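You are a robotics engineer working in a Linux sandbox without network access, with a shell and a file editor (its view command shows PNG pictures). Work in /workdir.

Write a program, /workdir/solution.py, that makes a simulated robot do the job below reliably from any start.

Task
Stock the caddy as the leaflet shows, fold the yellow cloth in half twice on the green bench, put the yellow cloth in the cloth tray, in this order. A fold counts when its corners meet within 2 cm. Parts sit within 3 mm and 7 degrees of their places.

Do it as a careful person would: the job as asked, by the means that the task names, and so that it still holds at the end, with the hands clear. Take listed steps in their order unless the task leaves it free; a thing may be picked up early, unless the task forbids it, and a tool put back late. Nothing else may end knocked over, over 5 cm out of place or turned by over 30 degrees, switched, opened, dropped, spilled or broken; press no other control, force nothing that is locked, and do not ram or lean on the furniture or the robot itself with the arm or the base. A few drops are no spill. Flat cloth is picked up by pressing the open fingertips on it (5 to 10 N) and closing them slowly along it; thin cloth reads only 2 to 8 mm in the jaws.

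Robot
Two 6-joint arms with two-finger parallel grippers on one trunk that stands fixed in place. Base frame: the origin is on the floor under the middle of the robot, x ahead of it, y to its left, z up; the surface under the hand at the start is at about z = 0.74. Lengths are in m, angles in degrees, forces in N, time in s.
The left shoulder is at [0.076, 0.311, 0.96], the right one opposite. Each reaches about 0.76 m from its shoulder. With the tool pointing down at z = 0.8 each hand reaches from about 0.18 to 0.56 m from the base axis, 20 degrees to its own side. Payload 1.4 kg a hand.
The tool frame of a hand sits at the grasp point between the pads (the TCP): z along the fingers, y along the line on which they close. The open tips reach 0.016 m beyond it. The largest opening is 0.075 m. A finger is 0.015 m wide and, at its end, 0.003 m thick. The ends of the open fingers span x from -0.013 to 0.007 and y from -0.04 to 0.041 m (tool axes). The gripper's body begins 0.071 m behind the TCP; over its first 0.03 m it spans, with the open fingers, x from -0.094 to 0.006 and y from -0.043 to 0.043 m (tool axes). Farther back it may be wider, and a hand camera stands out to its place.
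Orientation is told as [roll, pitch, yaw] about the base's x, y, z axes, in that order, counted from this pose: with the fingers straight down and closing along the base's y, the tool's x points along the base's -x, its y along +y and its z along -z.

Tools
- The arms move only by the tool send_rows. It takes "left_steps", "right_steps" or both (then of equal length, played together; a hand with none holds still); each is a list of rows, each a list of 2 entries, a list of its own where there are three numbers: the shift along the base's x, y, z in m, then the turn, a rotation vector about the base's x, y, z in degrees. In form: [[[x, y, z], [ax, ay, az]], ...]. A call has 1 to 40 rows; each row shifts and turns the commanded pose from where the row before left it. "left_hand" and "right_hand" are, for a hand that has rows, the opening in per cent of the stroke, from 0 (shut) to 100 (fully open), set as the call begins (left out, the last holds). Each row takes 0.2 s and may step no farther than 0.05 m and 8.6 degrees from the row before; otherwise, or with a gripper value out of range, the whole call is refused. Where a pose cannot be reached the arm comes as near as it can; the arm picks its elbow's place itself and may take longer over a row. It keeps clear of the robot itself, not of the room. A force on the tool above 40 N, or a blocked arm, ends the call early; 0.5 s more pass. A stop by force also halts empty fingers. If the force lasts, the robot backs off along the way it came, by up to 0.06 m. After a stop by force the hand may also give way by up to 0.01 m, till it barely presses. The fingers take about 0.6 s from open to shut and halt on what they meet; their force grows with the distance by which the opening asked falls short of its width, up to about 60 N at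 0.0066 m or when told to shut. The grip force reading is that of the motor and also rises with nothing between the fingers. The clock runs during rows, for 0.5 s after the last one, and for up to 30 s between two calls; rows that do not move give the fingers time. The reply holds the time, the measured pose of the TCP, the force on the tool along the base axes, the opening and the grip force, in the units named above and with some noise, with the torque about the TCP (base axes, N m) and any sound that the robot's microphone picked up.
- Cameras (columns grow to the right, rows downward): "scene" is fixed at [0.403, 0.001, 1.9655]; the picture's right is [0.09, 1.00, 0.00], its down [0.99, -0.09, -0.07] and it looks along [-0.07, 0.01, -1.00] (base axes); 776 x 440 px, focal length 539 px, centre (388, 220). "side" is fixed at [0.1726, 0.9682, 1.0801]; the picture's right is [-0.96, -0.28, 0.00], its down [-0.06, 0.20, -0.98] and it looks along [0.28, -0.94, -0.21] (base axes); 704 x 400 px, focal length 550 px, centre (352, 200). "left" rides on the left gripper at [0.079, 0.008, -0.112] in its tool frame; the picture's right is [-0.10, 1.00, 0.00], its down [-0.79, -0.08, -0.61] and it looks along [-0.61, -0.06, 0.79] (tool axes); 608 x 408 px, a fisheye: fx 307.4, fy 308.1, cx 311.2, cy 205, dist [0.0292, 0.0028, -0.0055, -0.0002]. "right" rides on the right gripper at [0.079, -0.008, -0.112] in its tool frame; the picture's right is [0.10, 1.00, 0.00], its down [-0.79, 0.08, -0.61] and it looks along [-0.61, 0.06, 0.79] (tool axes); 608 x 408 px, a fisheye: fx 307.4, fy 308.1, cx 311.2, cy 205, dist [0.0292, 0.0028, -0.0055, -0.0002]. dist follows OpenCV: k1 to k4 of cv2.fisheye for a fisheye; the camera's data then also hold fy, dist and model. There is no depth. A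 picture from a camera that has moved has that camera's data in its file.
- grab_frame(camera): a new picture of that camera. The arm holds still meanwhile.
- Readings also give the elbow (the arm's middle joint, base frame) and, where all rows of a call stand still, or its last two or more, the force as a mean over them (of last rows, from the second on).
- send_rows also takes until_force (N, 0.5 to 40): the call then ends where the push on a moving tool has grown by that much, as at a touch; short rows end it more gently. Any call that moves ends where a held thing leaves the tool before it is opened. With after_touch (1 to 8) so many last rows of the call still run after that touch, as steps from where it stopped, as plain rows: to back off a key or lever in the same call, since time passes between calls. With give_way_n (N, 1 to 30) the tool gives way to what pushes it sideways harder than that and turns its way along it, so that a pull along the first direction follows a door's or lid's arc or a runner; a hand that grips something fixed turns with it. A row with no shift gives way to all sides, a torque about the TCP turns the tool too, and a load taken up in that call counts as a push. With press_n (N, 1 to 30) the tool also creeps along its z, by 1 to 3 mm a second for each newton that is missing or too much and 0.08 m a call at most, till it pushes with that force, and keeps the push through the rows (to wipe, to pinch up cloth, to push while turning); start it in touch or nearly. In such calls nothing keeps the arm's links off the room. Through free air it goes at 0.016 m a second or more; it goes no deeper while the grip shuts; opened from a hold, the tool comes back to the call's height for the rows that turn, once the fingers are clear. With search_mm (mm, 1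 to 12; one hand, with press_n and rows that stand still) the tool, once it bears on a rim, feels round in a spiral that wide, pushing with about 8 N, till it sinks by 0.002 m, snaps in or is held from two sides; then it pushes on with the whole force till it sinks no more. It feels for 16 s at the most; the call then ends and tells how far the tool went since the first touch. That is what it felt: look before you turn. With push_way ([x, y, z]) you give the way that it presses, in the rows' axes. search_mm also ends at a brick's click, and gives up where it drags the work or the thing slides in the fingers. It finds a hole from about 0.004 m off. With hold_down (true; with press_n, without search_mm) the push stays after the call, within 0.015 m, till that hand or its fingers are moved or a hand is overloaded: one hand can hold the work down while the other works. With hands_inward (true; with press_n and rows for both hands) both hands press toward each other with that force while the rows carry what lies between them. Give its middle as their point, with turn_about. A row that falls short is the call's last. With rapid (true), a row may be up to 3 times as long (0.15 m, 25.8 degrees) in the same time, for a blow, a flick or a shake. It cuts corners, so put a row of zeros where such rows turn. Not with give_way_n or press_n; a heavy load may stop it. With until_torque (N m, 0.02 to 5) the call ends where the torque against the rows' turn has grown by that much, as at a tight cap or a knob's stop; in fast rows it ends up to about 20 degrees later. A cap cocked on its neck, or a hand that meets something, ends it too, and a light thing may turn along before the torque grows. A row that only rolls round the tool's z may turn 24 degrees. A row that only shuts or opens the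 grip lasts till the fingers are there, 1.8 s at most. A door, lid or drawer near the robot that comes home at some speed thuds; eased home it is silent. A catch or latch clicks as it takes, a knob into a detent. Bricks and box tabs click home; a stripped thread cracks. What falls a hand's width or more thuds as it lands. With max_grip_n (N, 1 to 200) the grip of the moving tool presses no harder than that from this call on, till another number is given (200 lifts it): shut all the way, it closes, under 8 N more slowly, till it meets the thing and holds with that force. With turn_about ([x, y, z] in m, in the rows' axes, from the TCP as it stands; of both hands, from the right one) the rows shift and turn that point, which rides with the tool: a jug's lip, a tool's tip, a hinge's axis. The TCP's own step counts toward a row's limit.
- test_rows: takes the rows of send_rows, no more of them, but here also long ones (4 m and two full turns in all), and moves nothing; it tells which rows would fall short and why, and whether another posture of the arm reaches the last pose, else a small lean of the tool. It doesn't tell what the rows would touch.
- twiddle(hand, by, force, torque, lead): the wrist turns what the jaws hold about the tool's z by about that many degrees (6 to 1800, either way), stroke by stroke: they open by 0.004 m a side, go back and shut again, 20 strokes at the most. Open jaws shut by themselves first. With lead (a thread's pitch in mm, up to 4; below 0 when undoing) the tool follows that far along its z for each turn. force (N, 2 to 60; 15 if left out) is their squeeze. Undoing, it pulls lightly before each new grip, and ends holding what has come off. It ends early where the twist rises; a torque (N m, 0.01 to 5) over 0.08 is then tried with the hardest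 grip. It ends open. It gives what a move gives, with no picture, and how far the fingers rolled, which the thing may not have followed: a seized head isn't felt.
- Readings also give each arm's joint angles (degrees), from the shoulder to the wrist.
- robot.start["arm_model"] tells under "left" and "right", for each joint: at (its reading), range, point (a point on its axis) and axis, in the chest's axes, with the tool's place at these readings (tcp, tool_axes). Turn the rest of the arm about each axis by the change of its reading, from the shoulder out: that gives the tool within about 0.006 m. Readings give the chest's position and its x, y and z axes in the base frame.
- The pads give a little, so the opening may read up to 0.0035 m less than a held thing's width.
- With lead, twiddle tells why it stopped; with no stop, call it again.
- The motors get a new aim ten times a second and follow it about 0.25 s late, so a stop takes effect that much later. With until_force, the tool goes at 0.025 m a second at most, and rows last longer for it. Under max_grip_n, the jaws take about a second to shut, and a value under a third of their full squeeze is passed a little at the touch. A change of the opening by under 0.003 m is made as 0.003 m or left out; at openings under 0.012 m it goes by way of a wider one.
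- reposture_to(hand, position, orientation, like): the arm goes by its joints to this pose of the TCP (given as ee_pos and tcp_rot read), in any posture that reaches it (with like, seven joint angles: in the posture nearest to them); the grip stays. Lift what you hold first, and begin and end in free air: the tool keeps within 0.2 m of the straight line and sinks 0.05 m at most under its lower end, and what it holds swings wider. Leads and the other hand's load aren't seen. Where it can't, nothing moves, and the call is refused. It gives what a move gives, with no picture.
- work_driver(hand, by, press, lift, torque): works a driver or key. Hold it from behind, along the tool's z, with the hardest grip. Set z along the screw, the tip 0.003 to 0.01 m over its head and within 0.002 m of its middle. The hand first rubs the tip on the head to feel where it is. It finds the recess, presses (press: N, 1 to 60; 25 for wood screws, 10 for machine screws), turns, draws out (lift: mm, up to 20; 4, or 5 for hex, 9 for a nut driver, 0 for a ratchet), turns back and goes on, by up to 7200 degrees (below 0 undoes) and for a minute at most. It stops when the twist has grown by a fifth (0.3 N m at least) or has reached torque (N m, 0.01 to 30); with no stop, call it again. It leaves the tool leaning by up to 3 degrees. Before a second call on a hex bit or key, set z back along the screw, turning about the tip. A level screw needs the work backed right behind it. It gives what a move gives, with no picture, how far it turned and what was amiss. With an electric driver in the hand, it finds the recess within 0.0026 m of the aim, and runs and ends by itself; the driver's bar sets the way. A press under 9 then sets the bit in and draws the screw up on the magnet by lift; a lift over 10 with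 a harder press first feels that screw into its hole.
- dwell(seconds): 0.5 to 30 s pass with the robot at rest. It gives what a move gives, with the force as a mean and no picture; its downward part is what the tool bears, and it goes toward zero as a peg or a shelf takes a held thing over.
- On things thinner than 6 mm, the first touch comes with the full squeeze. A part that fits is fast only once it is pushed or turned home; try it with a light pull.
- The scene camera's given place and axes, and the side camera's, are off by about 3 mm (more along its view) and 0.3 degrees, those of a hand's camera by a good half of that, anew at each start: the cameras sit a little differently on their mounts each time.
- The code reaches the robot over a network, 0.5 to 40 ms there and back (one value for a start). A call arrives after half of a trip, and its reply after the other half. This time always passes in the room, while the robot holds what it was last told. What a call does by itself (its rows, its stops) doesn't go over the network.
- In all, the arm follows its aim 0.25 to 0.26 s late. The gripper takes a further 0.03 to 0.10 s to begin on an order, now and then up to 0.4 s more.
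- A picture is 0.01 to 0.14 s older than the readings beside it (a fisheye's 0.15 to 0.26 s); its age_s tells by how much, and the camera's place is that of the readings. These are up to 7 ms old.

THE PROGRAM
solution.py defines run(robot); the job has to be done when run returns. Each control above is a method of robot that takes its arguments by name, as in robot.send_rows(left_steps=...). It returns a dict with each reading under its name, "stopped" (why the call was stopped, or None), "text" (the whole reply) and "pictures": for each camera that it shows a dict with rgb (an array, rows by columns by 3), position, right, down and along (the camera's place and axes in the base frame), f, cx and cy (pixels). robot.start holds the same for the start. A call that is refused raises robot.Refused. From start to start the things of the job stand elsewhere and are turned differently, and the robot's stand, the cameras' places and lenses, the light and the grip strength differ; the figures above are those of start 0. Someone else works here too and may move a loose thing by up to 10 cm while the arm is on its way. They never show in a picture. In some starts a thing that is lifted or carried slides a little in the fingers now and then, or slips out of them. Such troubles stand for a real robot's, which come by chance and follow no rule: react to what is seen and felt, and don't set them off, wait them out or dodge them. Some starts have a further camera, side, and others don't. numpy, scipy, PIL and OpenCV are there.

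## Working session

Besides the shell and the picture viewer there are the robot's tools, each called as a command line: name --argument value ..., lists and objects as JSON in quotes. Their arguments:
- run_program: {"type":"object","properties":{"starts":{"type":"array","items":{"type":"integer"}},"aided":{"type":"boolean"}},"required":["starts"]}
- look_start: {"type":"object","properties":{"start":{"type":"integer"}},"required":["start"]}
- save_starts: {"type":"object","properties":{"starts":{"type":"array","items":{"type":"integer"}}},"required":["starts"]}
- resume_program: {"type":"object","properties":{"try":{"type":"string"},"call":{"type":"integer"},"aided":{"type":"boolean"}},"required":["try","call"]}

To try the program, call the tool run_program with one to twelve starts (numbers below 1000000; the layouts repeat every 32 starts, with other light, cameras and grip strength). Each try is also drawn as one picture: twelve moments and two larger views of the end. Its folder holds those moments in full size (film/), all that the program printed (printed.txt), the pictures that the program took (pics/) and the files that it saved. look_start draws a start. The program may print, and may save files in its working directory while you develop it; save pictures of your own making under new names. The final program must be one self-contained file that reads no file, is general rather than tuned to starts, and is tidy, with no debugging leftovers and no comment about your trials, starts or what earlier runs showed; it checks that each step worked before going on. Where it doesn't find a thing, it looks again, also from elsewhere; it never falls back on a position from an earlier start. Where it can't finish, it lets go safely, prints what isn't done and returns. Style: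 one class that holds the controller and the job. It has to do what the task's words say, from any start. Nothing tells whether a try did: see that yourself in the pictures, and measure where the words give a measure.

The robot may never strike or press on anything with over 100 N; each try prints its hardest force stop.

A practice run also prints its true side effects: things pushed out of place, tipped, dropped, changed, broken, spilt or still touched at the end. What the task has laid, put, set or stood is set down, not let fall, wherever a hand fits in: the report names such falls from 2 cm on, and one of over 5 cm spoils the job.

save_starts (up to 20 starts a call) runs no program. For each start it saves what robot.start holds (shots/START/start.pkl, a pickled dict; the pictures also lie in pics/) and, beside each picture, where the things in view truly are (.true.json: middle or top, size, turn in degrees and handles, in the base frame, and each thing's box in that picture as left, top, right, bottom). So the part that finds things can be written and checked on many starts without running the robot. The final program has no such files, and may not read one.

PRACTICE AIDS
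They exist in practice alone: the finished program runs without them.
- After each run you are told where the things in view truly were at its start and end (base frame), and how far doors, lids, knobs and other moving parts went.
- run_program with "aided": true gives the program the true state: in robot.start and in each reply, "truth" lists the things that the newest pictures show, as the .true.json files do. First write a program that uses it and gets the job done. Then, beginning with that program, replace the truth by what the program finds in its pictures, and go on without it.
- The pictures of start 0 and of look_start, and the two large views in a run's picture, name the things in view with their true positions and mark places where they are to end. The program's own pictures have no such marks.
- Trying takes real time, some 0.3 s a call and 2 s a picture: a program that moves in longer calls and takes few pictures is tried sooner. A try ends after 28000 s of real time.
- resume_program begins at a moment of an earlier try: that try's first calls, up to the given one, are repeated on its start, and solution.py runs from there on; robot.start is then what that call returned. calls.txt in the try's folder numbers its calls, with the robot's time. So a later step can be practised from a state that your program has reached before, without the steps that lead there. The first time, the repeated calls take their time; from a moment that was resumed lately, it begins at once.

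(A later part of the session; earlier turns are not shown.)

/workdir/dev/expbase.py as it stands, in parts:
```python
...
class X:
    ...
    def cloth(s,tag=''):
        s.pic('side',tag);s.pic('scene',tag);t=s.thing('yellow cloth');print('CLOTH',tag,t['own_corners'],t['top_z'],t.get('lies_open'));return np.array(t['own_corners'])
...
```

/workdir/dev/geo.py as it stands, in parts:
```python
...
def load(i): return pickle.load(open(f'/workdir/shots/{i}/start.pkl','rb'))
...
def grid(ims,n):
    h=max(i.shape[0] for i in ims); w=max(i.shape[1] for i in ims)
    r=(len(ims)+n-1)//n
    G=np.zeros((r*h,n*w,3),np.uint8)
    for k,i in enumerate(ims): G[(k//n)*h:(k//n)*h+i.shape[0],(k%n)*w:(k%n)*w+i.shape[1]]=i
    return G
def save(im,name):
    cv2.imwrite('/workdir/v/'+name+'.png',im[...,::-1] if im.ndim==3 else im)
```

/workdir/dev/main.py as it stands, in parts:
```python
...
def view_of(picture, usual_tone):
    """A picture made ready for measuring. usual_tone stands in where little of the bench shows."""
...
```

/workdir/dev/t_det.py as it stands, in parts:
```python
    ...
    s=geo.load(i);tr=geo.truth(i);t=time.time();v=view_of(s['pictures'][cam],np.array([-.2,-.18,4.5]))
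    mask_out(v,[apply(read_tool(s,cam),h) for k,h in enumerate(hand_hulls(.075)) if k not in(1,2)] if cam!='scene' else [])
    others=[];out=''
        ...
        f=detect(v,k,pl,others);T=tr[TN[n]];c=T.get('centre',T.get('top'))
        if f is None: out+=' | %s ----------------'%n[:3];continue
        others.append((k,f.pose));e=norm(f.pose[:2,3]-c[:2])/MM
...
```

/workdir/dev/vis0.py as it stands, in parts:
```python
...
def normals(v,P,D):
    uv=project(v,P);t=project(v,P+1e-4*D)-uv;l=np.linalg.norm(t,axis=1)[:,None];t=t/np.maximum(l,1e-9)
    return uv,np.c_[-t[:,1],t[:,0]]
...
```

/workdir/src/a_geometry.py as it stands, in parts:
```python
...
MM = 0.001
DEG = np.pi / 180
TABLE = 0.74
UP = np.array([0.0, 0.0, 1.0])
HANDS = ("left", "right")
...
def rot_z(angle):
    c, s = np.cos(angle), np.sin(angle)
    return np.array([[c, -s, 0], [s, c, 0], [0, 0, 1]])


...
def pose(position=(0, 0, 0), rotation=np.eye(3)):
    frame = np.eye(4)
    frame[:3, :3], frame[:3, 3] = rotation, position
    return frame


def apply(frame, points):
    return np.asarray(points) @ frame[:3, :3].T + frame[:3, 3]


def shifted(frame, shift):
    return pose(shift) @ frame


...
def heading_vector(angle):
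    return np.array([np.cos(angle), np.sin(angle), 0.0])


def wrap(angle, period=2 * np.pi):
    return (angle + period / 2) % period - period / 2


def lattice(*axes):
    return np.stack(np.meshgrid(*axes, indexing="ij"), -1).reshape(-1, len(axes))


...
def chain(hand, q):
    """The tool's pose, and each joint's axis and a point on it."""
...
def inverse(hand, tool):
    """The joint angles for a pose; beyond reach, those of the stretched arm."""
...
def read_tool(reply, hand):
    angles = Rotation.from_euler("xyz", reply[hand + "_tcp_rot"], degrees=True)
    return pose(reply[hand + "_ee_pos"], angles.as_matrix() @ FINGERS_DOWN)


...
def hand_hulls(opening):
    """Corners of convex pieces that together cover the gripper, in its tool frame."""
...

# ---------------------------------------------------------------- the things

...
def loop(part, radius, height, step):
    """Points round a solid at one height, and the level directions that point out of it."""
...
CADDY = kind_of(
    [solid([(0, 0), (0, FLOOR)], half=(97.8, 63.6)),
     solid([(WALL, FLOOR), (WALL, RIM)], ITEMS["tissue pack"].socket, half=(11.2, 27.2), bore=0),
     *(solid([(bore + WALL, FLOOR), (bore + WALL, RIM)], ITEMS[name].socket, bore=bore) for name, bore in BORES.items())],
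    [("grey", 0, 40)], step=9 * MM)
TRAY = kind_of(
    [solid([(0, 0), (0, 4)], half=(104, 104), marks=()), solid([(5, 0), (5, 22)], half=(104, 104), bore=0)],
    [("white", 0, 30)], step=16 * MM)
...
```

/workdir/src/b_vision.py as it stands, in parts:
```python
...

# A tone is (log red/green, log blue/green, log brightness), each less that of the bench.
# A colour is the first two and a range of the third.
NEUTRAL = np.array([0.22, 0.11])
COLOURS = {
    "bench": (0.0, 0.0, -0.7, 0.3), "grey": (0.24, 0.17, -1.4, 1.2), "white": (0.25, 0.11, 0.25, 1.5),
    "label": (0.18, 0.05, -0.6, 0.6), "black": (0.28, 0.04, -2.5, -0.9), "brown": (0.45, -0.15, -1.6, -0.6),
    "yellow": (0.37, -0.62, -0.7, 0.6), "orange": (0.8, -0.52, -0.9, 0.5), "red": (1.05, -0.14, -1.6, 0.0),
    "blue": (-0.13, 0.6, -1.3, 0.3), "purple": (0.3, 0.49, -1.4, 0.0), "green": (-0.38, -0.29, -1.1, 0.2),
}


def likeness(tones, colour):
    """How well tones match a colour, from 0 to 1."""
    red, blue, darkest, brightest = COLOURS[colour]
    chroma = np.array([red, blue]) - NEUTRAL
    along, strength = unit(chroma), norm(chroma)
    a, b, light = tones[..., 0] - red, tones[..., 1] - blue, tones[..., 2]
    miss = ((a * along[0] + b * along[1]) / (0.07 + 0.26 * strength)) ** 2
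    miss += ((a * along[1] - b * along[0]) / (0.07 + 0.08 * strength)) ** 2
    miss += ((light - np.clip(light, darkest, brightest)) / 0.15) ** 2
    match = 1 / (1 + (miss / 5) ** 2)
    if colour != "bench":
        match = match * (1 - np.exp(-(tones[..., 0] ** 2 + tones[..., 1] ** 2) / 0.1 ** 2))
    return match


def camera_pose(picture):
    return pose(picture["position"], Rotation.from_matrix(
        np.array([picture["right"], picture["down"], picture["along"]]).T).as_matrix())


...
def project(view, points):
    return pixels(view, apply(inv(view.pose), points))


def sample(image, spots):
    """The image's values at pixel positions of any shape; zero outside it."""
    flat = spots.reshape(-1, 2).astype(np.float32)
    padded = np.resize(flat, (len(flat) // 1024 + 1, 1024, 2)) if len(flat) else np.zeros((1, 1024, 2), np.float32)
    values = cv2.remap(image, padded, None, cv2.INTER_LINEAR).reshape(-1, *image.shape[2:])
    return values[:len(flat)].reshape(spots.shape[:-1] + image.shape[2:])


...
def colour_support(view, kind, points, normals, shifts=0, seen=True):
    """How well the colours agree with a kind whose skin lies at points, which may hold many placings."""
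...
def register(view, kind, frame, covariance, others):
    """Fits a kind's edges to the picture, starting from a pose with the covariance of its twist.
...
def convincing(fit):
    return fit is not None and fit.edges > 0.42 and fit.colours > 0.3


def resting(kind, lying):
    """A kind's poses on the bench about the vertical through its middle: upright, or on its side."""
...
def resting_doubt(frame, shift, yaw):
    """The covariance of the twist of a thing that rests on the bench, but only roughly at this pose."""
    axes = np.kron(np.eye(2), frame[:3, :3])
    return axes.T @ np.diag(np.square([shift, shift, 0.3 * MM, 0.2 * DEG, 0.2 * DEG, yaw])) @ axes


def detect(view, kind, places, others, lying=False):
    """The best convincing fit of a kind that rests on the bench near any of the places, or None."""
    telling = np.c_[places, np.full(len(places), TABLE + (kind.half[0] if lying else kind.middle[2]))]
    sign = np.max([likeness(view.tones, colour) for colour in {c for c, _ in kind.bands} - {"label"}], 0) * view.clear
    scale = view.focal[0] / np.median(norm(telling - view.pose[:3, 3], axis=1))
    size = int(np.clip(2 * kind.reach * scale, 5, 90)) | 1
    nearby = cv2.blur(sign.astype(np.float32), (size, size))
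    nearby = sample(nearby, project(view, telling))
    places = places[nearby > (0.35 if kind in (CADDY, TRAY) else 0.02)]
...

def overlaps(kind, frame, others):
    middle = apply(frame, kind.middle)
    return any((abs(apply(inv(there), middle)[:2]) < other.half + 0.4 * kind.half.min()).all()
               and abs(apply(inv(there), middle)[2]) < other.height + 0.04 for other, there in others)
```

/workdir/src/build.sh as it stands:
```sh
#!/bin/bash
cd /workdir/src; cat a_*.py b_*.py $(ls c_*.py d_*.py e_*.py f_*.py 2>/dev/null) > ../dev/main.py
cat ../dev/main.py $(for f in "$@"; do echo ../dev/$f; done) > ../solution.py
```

```bash
cd /workdir/src; python3 - <<'E'
s=open('b_vision.py').read()
a=s.index('def detect(');b=s.index('def overlaps')
s=s[:a]+'''def on_bench(view, points):
    """The share of the clear ones among points, along their last axis but one, that show bench or cloth."""
    spots = project(view, points)
    clear, tones = sample(view.clear, spots), sample(view.tones, spots)
    return (clear * np.maximum(likeness(tones, "bench"), likeness(tones, "yellow"))).sum(-1) / (clear.sum(-1) + 1)


def detect(view, kind, places, others, lying=False):
    """The best convincing fit of a kind that rests on the bench near any of the places, or None."""
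    large = kind in (CADDY, TRAY)
    offsets = np.c_[places, np.zeros(len(places))]
    radius = kind.reach if lying else norm(kind.half) if not kind.round else kind.half[0]
    ring = np.array([heading_vector(angle) for angle in np.arange(0, 360, 18) * DEG])
    surround = np.minimum(on_bench(view, offsets[:, None] + (radius + 10 * MM) * ring + TABLE * UP) / 0.55, 1)
    core = offsets[:, None] + 0.6 * kind.half.min() * ring[::4] + TABLE * UP
    core = core + UP * (kind.half[0] if lying else kind.middle[2] * np.linspace(0.5, 1.8, 5)[:, None])
    promising = (surround > 0.5) & (on_bench(view, core) < (0.3 if large else 0.7))
    offsets, surround = offsets[promising], surround[promising]
    few = np.random.default_rng(0).permutation(len(kind.points))[:50 if large else 140]
    sketch = Bag(bands=[(colour, band[few]) for colour, band in kind.bands])
    frames, merits, fits = resting(kind, lying), [], []
    for frame in frames:
        merits.append(surround * colour_support(view, sketch, apply(frame, kind.points[few]) + offsets[:, None],
                                                kind.normals[few] @ frame[:3, :3].T))
        if not lying and not kind.round:
            margin = apply(frame, loop(kind.shape[0], 12 * MM, 0, kind.reach / 3)[0])
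            merits[-1] *= 0.5 + 0.5 * on_bench(view, margin + offsets[:, None])
    merits = np.array(merits)
    for _ in range(6):
        if merits.size == 0 or merits.max() < 0.2:
            break
        which, where = np.unravel_index(merits.argmax(), merits.shape)
        merits[:, norm(offsets - offsets[where], axis=1) < 0.3 * kind.reach] = 0
        for flip in (0, np.pi) if kind is CADDY else (0,):
            frame = shifted(frames[which], offsets[where]) @ pose(rotation=rot_z(flip))
            yaw = 0.01 * DEG if kind.round and not lying else 6 * DEG
            fit = register(view, kind, frame, resting_doubt(frame, 4 * MM, yaw), others)
            if convincing(fit) and fit.share > 0.4 and not overlaps(kind, fit.pose, others):
                fits.append(fit)
    return max(fits, key=lambda fit: fit.edges * np.sqrt(fit.colours), default=None)


'''+s[b:]
open('b_vision.py','w').write(s)
E
./build.sh; cd ../dev; python3 t_det.py scene "range(0,32,2)" > /tmp/a & python3 t_det.py scene "range(1,32,2)" >/tmp/b; wait; sort -n /tmp/a /tmp/b
```

```text
 0 4.9  | cad ---------------- | tra   4    0 0.71 1.00 | tis   4    1 0.90 0.99 | dro ---------------- | air   4    0 0.84 0.99 | fin   4    0 0.86 0.86 | swa 396!   0 0.65 0.48 | ins 190!   0 0.51 1.00
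 1 3.3  | cad 339!-121 0.55 0.83 | tra   3    0 0.70 0.97 | tis   1    0 0.97 1.00 | dro 319!   0 0.60 0.71 | air   1    0 0.95 0.96 | fin   1    0 0.84 0.78 | swa   1    0 0.88 0.65 | ins ----------------
 2 4.9  | cad ---------------- | tra   0    0 0.80 0.98 | tis   2    0 0.95 0.99 | dro 491!   0 0.60 0.70 | air   0    0 0.93 0.98 | fin   2    0 0.76 0.63 | swa   2    0 0.83 0.61 | ins 381!   0 0.63 1.00
 3 4.5  | cad   8    0 0.74 0.98 | tra   3    0 0.71 0.99 | tis  24! -10 0.59 0.53 | dro 186!   0 0.51 0.61 | air  20!   0 0.60 0.46 | fin   7    0 0.79 0.84 | swa   7    0 0.83 0.90 | ins 369!   0 0.57 0.90
 4 3.8  | cad  13!-179 0.59 0.96 | tra   4   -2 0.65 0.93 | tis   9   -1 0.86 0.96 | dro 390!   0 0.54 0.72 | air  11    0 0.95 0.95 | fin  11    0 0.85 0.81 | swa 607!   0 0.78 0.49 | ins 346!   0 0.73 0.84
 5 3.6  | cad ---------------- | tra   9    0 0.69 0.96 | tis   6    1 0.95 0.98 | dro 152!   0 0.62 0.68 | air   6    0 0.86 0.99 | fin   7    0 0.78 0.83 | swa 275!   0 0.52 0.46 | ins 170!   0 0.70 0.95
 6 4.3  | cad   7    0 0.79 0.99 | tra  12   -1 0.44 0.73 | tis   7    0 0.87 1.00 | dro 184!   0 0.44 0.83 | air   7    0 0.86 0.98 | fin   7    0 0.78 0.84 | swa   6    0 0.83 0.76 | ins   7    0 0.84 0.67
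 7 4.1  | cad   3    0 0.77 0.97 | tra   5    0 0.71 0.99 | tis   3    4 0.85 0.95 | dro   3    0 0.84 0.55 | air   4    0 0.89 0.94 | fin   3    0 0.84 0.86 | swa   4    0 0.87 0.90 | ins   3    0 0.83 0.81
 8 4.6  | cad   4    0 0.83 0.99 | tra   7    0 0.74 0.97 | tis   4    3 0.86 0.97 | dro ---------------- | air   4    0 0.95 0.94 | fin   5    0 0.68 0.72 | swa   5    0 0.77 0.77 | ins 471!   0 0.65 1.00
 9 4.1  | cad ---------------- | tra   5    1 0.63 0.97 | tis 474!  43 0.83 0.46 | dro 102!   0 0.52 0.68 | air   7    0 0.92 1.00 | fin   7    0 0.80 0.73 | swa   6    0 0.77 0.85 | ins 334!   0 0.70 1.00
10 4.7  | cad 512! -73 0.44 0.97 | tra   6    0 0.77 0.99 | tis   4   -4 0.90 0.93 | dro ---------------- | air   3    0 0.92 0.94 | fin   3    0 0.81 0.73 | swa ---------------- | ins   2    0 0.84 0.65
11 4.8  | cad 319!  72 0.49 0.90 | tra   5    0 0.82 0.99 | tis  28!  68 0.67 0.59 | dro 360!   0 0.48 0.69 | air   6    0 0.70 0.66 | fin  12    0 0.55 0.88 | swa 578!   0 0.71 0.56 | ins 542!   0 0.66 1.00
12 4.3  | cad   4    0 0.80 0.99 | tra   2    0 0.68 0.99 | tis   5    1 0.86 0.99 | dro 320!   0 0.55 0.76 | air   6    0 0.86 0.93 | fin   6    0 0.79 0.80 | swa   5    0 0.73 0.84 | ins 672!   0 0.47 1.00
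13 6.1  | cad  52!   7 0.52 0.85 | tra   5    0 0.73 1.00 | tis   6    1 0.95 0.96 | dro 444!   0 0.46 0.68 | air   5    0 0.98 0.95 | fin   5    0 0.85 0.82 | swa   6    0 0.84 0.78 | ins 392!   0 0.55 0.74
14 4.9  | cad   1    0 0.84 0.99 | tra   1    0 0.70 0.99 | tis   2    0 0.85 0.98 | dro 257!   0 0.53 0.52 | air   0    0 0.91 0.97 | fin   1    0 0.82 0.86 | swa   1    0 0.90 0.80 | ins   1    0 0.93 1.00
15 5.2  | cad   2    0 0.75 0.98 | tra   5    0 0.70 1.00 | tis   3   -2 0.84 0.96 | dro 395!   0 0.51 0.72 | air   3    0 0.84 0.96 | fin   4    0 0.84 0.82 | swa   3    0 0.89 0.85 | ins 292!   0 0.48 0.79
16 6.5  | cad   8   -2 0.63 0.97 | tra  10    0 0.76 0.99 | tis 464!  67 0.51 0.48 | dro 160!   0 0.60 0.68 | air  10    0 0.95 0.96 | fin 393!   0 0.67 0.65 | swa   9    0 0.72 0.91 | ins ----------------
17 4.3  | cad ---------------- | tra  14    0 0.66 0.94 | tis  10! -31 0.65 0.88 | dro ---------------- | air  11    0 0.93 0.94 | fin  10    0 0.87 0.71 | swa 456!   0 0.57 0.54 | ins 448!   0 0.59 0.99
18 5.2  | cad   1    1 0.63 0.98 | tra   3    0 0.65 0.99 | tis   0    0 0.64 0.73 | dro 110!   0 0.45 0.67 | air   1    0 0.86 0.94 | fin   1    0 0.84 0.82 | swa   0    0 0.83 0.85 | ins ----------------
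19 4.2  | cad   1    0 0.69 0.97 | tra   3    0 0.65 0.99 | tis   2    0 0.82 0.98 | dro ---------------- | air   2    0 0.84 0.96 | fin   1    0 0.79 0.84 | swa   2    0 0.74 0.79 | ins   4    0 0.78 0.65
20 5.1  | cad   8    0 0.78 0.96 | tra   8    0 0.77 0.99 | tis   6    2 0.90 0.95 | dro 334!   0 0.57 0.72 | air   7    0 0.93 0.93 | fin   6    0 0.82 0.84 | swa   6    0 0.89 0.88 | ins ----------------
21 5.4  | cad   7    0 0.76 0.97 | tra   6    0 0.73 0.99 | tis   6    1 0.92 0.98 | dro 199!   0 0.51 0.65 | air   6    0 0.88 0.94 | fin   6    0 0.85 0.80 | swa   6    0 0.90 0.92 | ins ----------------
22 5.6  | cad ---------------- | tra   5   -1 0.67 0.99 | tis   5    1 0.89 0.98 | dro 192!   0 0.68 0.63 | air   4    0 0.84 0.99 | fin   5    0 0.84 0.79 | swa 395!   0 0.49 0.50 | ins 439!   0 0.67 0.92
23 5.6  | cad   7    0 0.82 0.97 | tra   5    0 0.76 0.99 | tis   6    0 0.84 0.96 | dro   6    0 0.77 0.59 | air   5    0 0.93 0.93 | fin   5    0 0.88 0.74 | swa   6    0 0.87 0.69 | ins 390!   0 0.45 0.99
24 3.4  | cad ---------------- | tra ---------------- | tis   9    0 0.90 0.98 | dro ---------------- | air   7    0 0.82 0.98 | fin   6    0 0.75 0.87 | swa   7    0 0.78 0.62 | ins   7    0 0.80 0.76
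25 3.9  | cad   4    0 0.79 0.99 | tra ---------------- | tis   4   -3 0.86 0.99 | dro 546!   0 0.54 0.70 | air   3    0 0.90 0.96 | fin   3    0 0.82 0.85 | swa   4    0 0.82 0.87 | ins 299!   0 0.56 0.98
26 6.1  | cad  11    0 0.71 0.98 | tra  10    0 0.72 0.99 | tis  12   -1 0.86 0.96 | dro 266!   0 0.53 0.72 | air  18    0 0.68 0.59 | fin  11    0 0.86 0.80 | swa 296!   0 0.51 0.69 | ins  12    0 0.85 0.83
27 6.4  | cad   9   -2 0.54 0.96 | tra   8    0 0.73 0.99 | tis   8    0 0.95 0.97 | dro 249!   0 0.59 0.65 | air   8    0 0.93 0.95 | fin   8    0 0.86 0.83 | swa   8    0 0.81 0.90 | ins 200!   0 0.46 0.69
28 3.7  | cad  10    0 0.80 0.84 | tra  15    0 0.73 0.85 | tis  10    0 0.91 0.94 | dro  15    0 0.87 0.77 | air  11    0 0.95 0.94 | fin  14    0 0.85 0.86 | swa  11    0 0.84 0.88 | ins   9    0 0.86 0.83
29 5.9  | cad   7    0 0.79 0.93 | tra ---------------- | tis   6    1 0.95 0.94 | dro   6    0 0.84 0.51 | air 232!   0 0.64 0.55 | fin   7    0 0.84 0.84 | swa   6    0 0.93 0.88 | ins   5    0 0.86 0.78
30 4.0  | cad   5    0 0.84 0.99 | tra   6    0 0.65 0.98 | tis   4   -2 0.93 0.98 | dro 428!   0 0.60 0.57 | air   4    0 0.92 0.97 | fin   4    0 0.89 0.85 | swa   4    0 0.84 0.80 | ins   5    0 0.74 0.66
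31 2.4  | cad   6   -2 0.60 0.95 | tra ---------------- | tis   5    3 0.90 0.99 | dro ---------------- | air   5    0 0.90 0.94 | fin   4    0 0.86 0.78 | swa   6    0 0.79 0.77 | ins 268!   0 0.72 0.74
```

```bash
cd /workdir/dev; cat > t_map.py <<'E'
from main import *;import geo,sys
ims=[]
for i in eval(sys.argv[1]):
    s=geo.load(i);p=s['pictures']['scene'];v=view_of(p,np.array([-.2,-.18,4.5]));print(v.tone)
    m=np.dstack([likeness(v.tones,'yellow'),likeness(v.tones,'bench'),likeness(v.tones,'grey')])
    ims+=[p['rgb'],(m*255).astype(np.uint8)]
g=geo.grid(ims,2);geo.save(cv2.resize(g,None,fx=.75,fy=.75,interpolation=cv2.INTER_AREA),'a')
E
python3 t_map.py "[0,5,2]"
```

```text
[-0.15585566 -0.22406387  4.7624464 ]
[-0.19612408 -0.19039965  4.652086  ]
[-0.23163652 -0.16552544  4.6950917 ]
```

View /workdir/v/a.png

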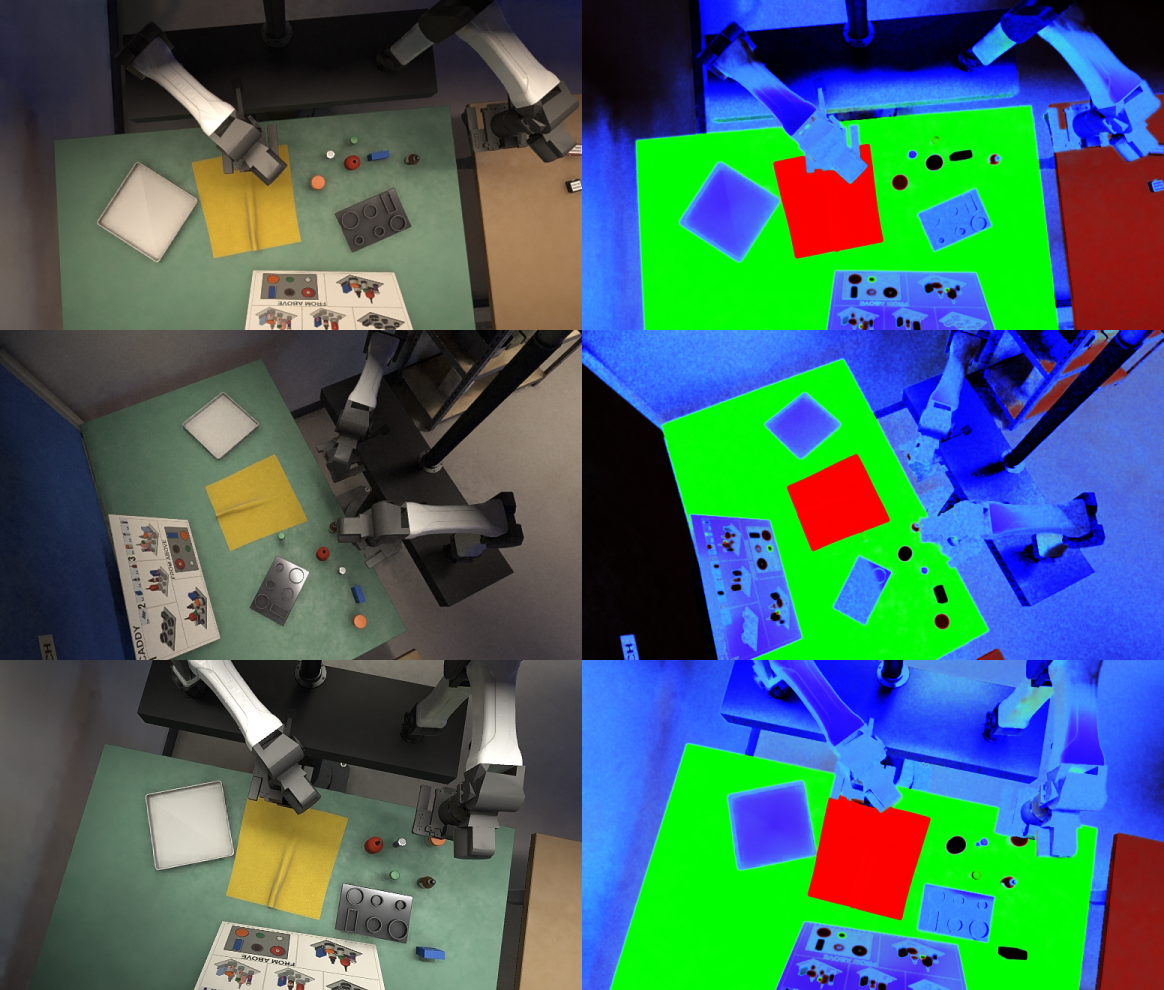

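```bash
cd /workdir/src; python3 - <<'E'
s=open('b_vision.py').read()
a=s.index('# A tone is');b=s.index('def camera_pose')
s=s[:a]+'''# A tone is (log red/green, log blue/green, log brightness), each less that of the bench.
# A colour is a hue about the neutral tone in degrees, a range of saturation and one of brightness.
NEUTRAL = np.array([0.22, 0.11], np.float32)
COLOURS = {
    "grey": (None, 0, 0.1, -1.5, 1.3), "white": (None, 0, 0.11, 0.25, 1.5), "label": (None, 0, 0.11, -0.6, 0.6),
    "black": (None, 0, 0.2, -3, -0.8), "bench": (207, 0.18, 0.33, -0.8, 0.35), "green": (213, 0.42, 1.5, -1.2, 0.3),
    "yellow": (281, 0.42, 1.5, -1.0, 0.7), "orange": (317, 0.55, 1.7, -1.0, 0.6), "brown": (312, 0.17, 0.9, -1.8, -0.5),
    "red": (346, 0.5, 1.7, -1.8, 0.1), "blue": (126, 0.35, 1.3, -1.5, 0.4), "purple": (77, 0.2, 0.9, -1.6, 0.1),
}


def likeness(tones, colour):
    """How well tones match a colour, from 0 to 1."""
    hue, palest, deepest, darkest, brightest = COLOURS[colour]
    red, blue, light = tones[..., 0] - NEUTRAL[0], tones[..., 1] - NEUTRAL[1], tones[..., 2]
    saturation = np.hypot(red, blue)
    miss = ((saturation - np.clip(saturation, palest, deepest)) / (0.03 + 0.07 * palest)) ** 2
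    miss += ((light - np.clip(light, darkest, brightest)) / 0.15) ** 2
    if hue is not None:
        miss += (saturation * np.maximum(abs(wrap(np.arctan2(blue, red) - hue * DEG)) - 10 * DEG, 0) / 0.05) ** 2
    return np.exp(-miss / 2)


'''+s[b:]
open('b_vision.py','w').write(s)
s=open('a_geometry.py').read()
s=s.replace('''# ---------------------------------------------------------------- the things''','''def arm_hulls(hand, q, opening):
    """Corners of convex pieces that together cover an arm, in the base frame."""
    tool, _, joints = chain(hand, q)
    cube = lattice(*[(-0.04, 0.04)] * 3) @ rot_z(q[0]).T
    return ([apply(tool, hull) for hull in hand_hulls(opening)]
            + [np.r_[start + cube, end + cube] for start, end in zip(joints[1:4], joints[2:5])])


# ---------------------------------------------------------------- the things''')
open('a_geometry.py','w').write(s)
s=open('../dev/t_det.py').read()
s=s.replace("else [])","else [p for h in HANDS for p in arm_hulls(h,inverse(h,read_tool(s,h)),.075)])")
s=s.replace("if f is None: out+=' | %s ----------------'%n[:3];continue","if f is None: out+=' | %s %s'%(n[:3],('-' if sample(v.clear,project(v,np.array([c])))[0] else ' ')*18);continue")
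open('../dev/t_det.py','w').write(s)
E
./build.sh; cd ../dev; python3 t_det.py scene "range(0,32,2)" > /tmp/a & python3 t_det.py scene "range(1,32,2)" >/tmp/b; wait; sort -n /tmp/a /tmp/b
```

```text
 0 3.2  | cad   5    0 0.83 1.00 | tra   4    0 0.71 1.00 | tis   4    1 0.91 0.98 | dro   5    0 0.73 0.35 | air   4    0 0.84 0.99 | fin   4    0 0.85 0.88 | swa   6    0 0.74 0.57 | ins   4    0 0.89 1.00
 1 3.8  | cad   2    0 0.86 1.00 | tra   3   -1 0.70 0.94 | tis   1    0 0.97 1.00 | dro   3    0 0.83 0.53 | air   1    0 0.95 0.93 | fin   1    0 0.84 0.77 | swa   1    0 0.88 0.58 | ins 384!   0 0.71 0.76
 2 4.0  | cad   0    0 0.85 1.00 | tra   2    0 0.76 0.95 | tis   2    0 0.95 0.98 | dro   1    0 0.88 0.37 | air   0    0 0.94 0.98 | fin 583!   0 0.61 0.39 | swa   2    0 0.83 0.47 | ins 378!   0 0.67 1.00
 3 3.4  | cad   7    0 0.76 0.99 | tra   3    0 0.72 0.98 | tis                    | dro   7    0 0.73 0.38 | air                    | fin   8    0 0.81 0.86 | swa   7    0 0.83 0.89 | ins   6    0 0.77 0.61
 4 3.7  | cad  10    0 0.85 0.99 | tra   6    0 0.72 0.92 | tis   9    0 0.84 0.93 | dro ------------------ | air  11    0 0.94 0.89 | fin  10    0 0.86 0.63 | swa                    | ins 289!   0 0.55 0.95
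 5 3.1  | cad   7    0 0.80 1.00 | tra   7   -9 0.45 0.87 | tis   6   -2 0.91 0.95 | dro   5    0 0.65 0.39 | air   6    0 0.86 0.99 | fin   7    0 0.76 0.80 | swa   7    0 0.72 0.32 | ins   6    0 0.84 0.73
 6 2.9  | cad   7    0 0.79 1.00 | tra                    | tis   7   -6 0.86 1.00 | dro   8    0 0.78 0.36 | air   7    0 0.86 0.98 | fin   7    0 0.80 0.86 | swa   5    0 0.81 0.82 | ins   7    0 0.84 0.32
 7 4.3  | cad   3    0 0.77 0.98 | tra   5   -1 0.71 0.98 | tis   3    4 0.85 0.89 | dro   3    0 0.84 0.37 | air   4    0 0.89 0.89 | fin   3    0 0.87 0.85 | swa   4    0 0.87 0.88 | ins   3    0 0.83 0.67
 8 3.2  | cad   4    0 0.84 1.00 | tra   7    0 0.74 0.96 | tis   4    3 0.86 0.95 | dro   5    0 0.87 0.36 | air   6    0 0.97 0.92 | fin   5    0 0.85 0.63 | swa                    | ins 494!   0 0.74 1.00
 9 3.9  | cad   7    0 0.81 1.00 | tra   3    0 0.73 1.00 | tis                    | dro                    | air   7    0 0.92 1.00 | fin   7    0 0.82 0.62 | swa   6    0 0.80 0.83 | ins   8    0 0.93 1.00
10 2.9  | cad   4    0 0.85 1.00 | tra   6    0 0.77 0.97 | tis   3   -4 0.89 0.86 | dro   2    0 0.91 0.35 | air   3    0 0.93 0.89 | fin   3    0 0.84 0.63 | swa   2    0 0.80 0.34 | ins 316!   0 0.65 0.72
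11 3.2  | cad   7    0 0.84 0.99 | tra   5    0 0.82 0.96 | tis   7!  34 0.73 0.54 | dro                    | air   9    0 0.85 0.62 | fin 508!   0 0.60 0.40 | swa 577!   0 0.72 0.35 | ins 542!   0 0.66 1.00
12 3.6  | cad   4    0 0.80 1.00 | tra   1   -1 0.66 0.94 | tis   5    1 0.88 0.98 | dro   5    0 0.75 0.39 | air   6    0 0.86 0.87 | fin   5    0 0.78 0.77 | swa   5    0 0.74 0.74 | ins   5    0 0.77 0.56
13 3.3  | cad                    | tra   5    0 0.68 0.97 | tis   5    0 0.94 0.95 | dro   5    0 0.79 0.31 | air   5    0 0.98 0.90 | fin   6    0 0.85 0.89 | swa   5    0 0.83 0.40 | ins   5    0 0.91 0.49
14 3.7  | cad   1    0 0.84 1.00 | tra   1    0 0.70 0.99 | tis   2    0 0.85 0.96 | dro   1    0 0.73 0.37 | air   1    0 0.91 0.97 | fin   1    0 0.82 0.68 | swa   1    0 0.90 0.80 | ins   1    0 0.93 1.00
15 3.8  | cad   2    0 0.75 0.99 | tra   5    0 0.70 1.00 | tis   3   -2 0.84 0.93 | dro   2    0 0.77 0.36 | air   3    0 0.84 0.94 | fin   4    0 0.86 0.84 | swa   3    0 0.89 0.87 | ins   4    0 0.82 0.47
16 3.2  | cad  10    0 0.77 0.98 | tra  10    0 0.76 0.98 | tis                    | dro   9    0 0.81 0.38 | air                    | fin 392!   0 0.65 0.45 | swa 329!   0 0.47 0.60 | ins  10    0 0.81 0.57
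17 3.3  | cad  10    0 0.83 1.00 | tra  14    0 0.66 0.90 | tis   9! -28 0.67 0.82 | dro ------------------ | air  11    0 0.93 0.90 | fin  10    0 0.87 0.56 | swa  10    0 0.76 0.33 | ins  11    0 0.79 0.56
18 3.6  | cad   6   -6 0.47 0.92 | tra   4    0 0.69 1.00 | tis   1!  17 0.85 0.90 | dro                    | air   1    0 0.89 0.90 | fin   1    0 0.87 0.81 | swa   0    0 0.83 0.80 | ins   1    0 0.75 0.56
19 2.7  | cad   1    0 0.73 0.98 | tra   3    0 0.65 0.99 | tis   2    0 0.82 0.96 | dro   3    0 0.71 0.38 | air   2    0 0.84 0.94 | fin   2    0 0.78 0.84 | swa   2    0 0.74 0.76 | ins ------------------
20 3.6  | cad   8    0 0.78 0.97 | tra   8    0 0.77 0.98 | tis   6   -1 0.91 0.88 | dro   7    0 0.89 0.40 | air   7    0 0.93 0.86 | fin   6    0 0.82 0.86 | swa   6    0 0.89 0.87 | ins   7    0 0.84 0.62
21 3.4  | cad   7    0 0.76 0.98 | tra   6    0 0.73 0.98 | tis   6    1 0.92 0.96 | dro   5    0 0.72 0.33 | air   6    0 0.88 0.90 | fin   6    0 0.88 0.76 | swa   6    0 0.90 0.92 | ins   6    0 0.87 0.55
22 3.2  | cad   4    0 0.80 1.00 | tra   7    0 0.66 0.91 | tis   5    1 0.89 0.96 | dro   3    0 0.72 0.41 | air   4    0 0.84 0.99 | fin   5    0 0.88 0.72 | swa                    | ins 439!   0 0.65 0.86
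23 3.2  | cad   7    0 0.82 0.98 | tra   7   -1 0.69 0.97 | tis   4! -10 0.84 0.92 | dro   6    0 0.76 0.44 | air   6    0 0.90 0.85 | fin   6    0 0.89 0.64 | swa   6    0 0.87 0.61 | ins   5    0 0.86 0.44
24 2.8  | cad   8    0 0.83 1.00 | tra  13    1 0.61 0.71 | tis   9    0 0.91 0.95 | dro   8    0 0.75 0.42 | air   7    0 0.82 0.98 | fin   6    0 0.77 0.88 | swa   7    0 0.79 0.51 | ins   7    0 0.78 0.70
25 3.3  | cad   4    0 0.78 0.99 | tra                    | tis   4   -2 0.84 0.99 | dro   5    0 0.69 0.33 | air   4    0 0.90 0.93 | fin   3    0 0.82 0.85 | swa   4    0 0.82 0.87 | ins   3    0 0.87 0.31
26 3.5  | cad  12    0 0.80 0.98 | tra  11   -1 0.69 0.99 | tis  13   -1 0.88 0.90 | dro  12    0 0.76 0.31 | air                    | fin  11    0 0.88 0.80 | swa 296!   0 0.47 0.54 | ins                   
27 3.3  | cad  35! -79 0.46 0.91 | tra   8    0 0.73 0.96 | tis   8    0 0.91 0.94 | dro   9    0 0.86 0.38 | air   9    0 0.98 0.92 | fin   8    0 0.87 0.82 | swa   8    0 0.81 0.64 | ins                   
28 3.1  | cad  10    0 0.80 0.85 | tra  39!   0 0.48 0.91 | tis  10    0 0.90 0.92 | dro  15    0 0.87 0.71 | air  11    0 0.95 0.90 | fin  13    0 0.81 0.87 | swa  11    0 0.84 0.92 | ins   9    0 0.86 0.72
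29 3.9  | cad   7    0 0.79 0.95 | tra   7    0 0.70 0.99 | tis   7    0 0.95 0.90 | dro   6    0 0.84 0.35 | air ------------------ | fin   6    0 0.84 0.86 | swa   6    0 0.93 0.70 | ins   4    0 0.88 0.66
30 3.5  | cad   5    0 0.83 0.99 | tra   6    0 0.77 0.99 | tis   4! -13 0.65 0.92 | dro   5    0 0.79 0.37 | air   3    0 0.92 0.98 | fin   4    0 0.89 0.89 | swa   4    0 0.84 0.78 | ins   5    0 0.73 0.31
31 2.8  | cad   5    0 0.81 0.99 | tra   5    0 0.74 0.96 | tis   5    3 0.90 0.98 | dro   4    0 0.83 0.34 | air   5    0 0.90 0.89 | fin   3    0 0.87 0.67 | swa   6    0 0.79 0.75 | ins ------------------
```

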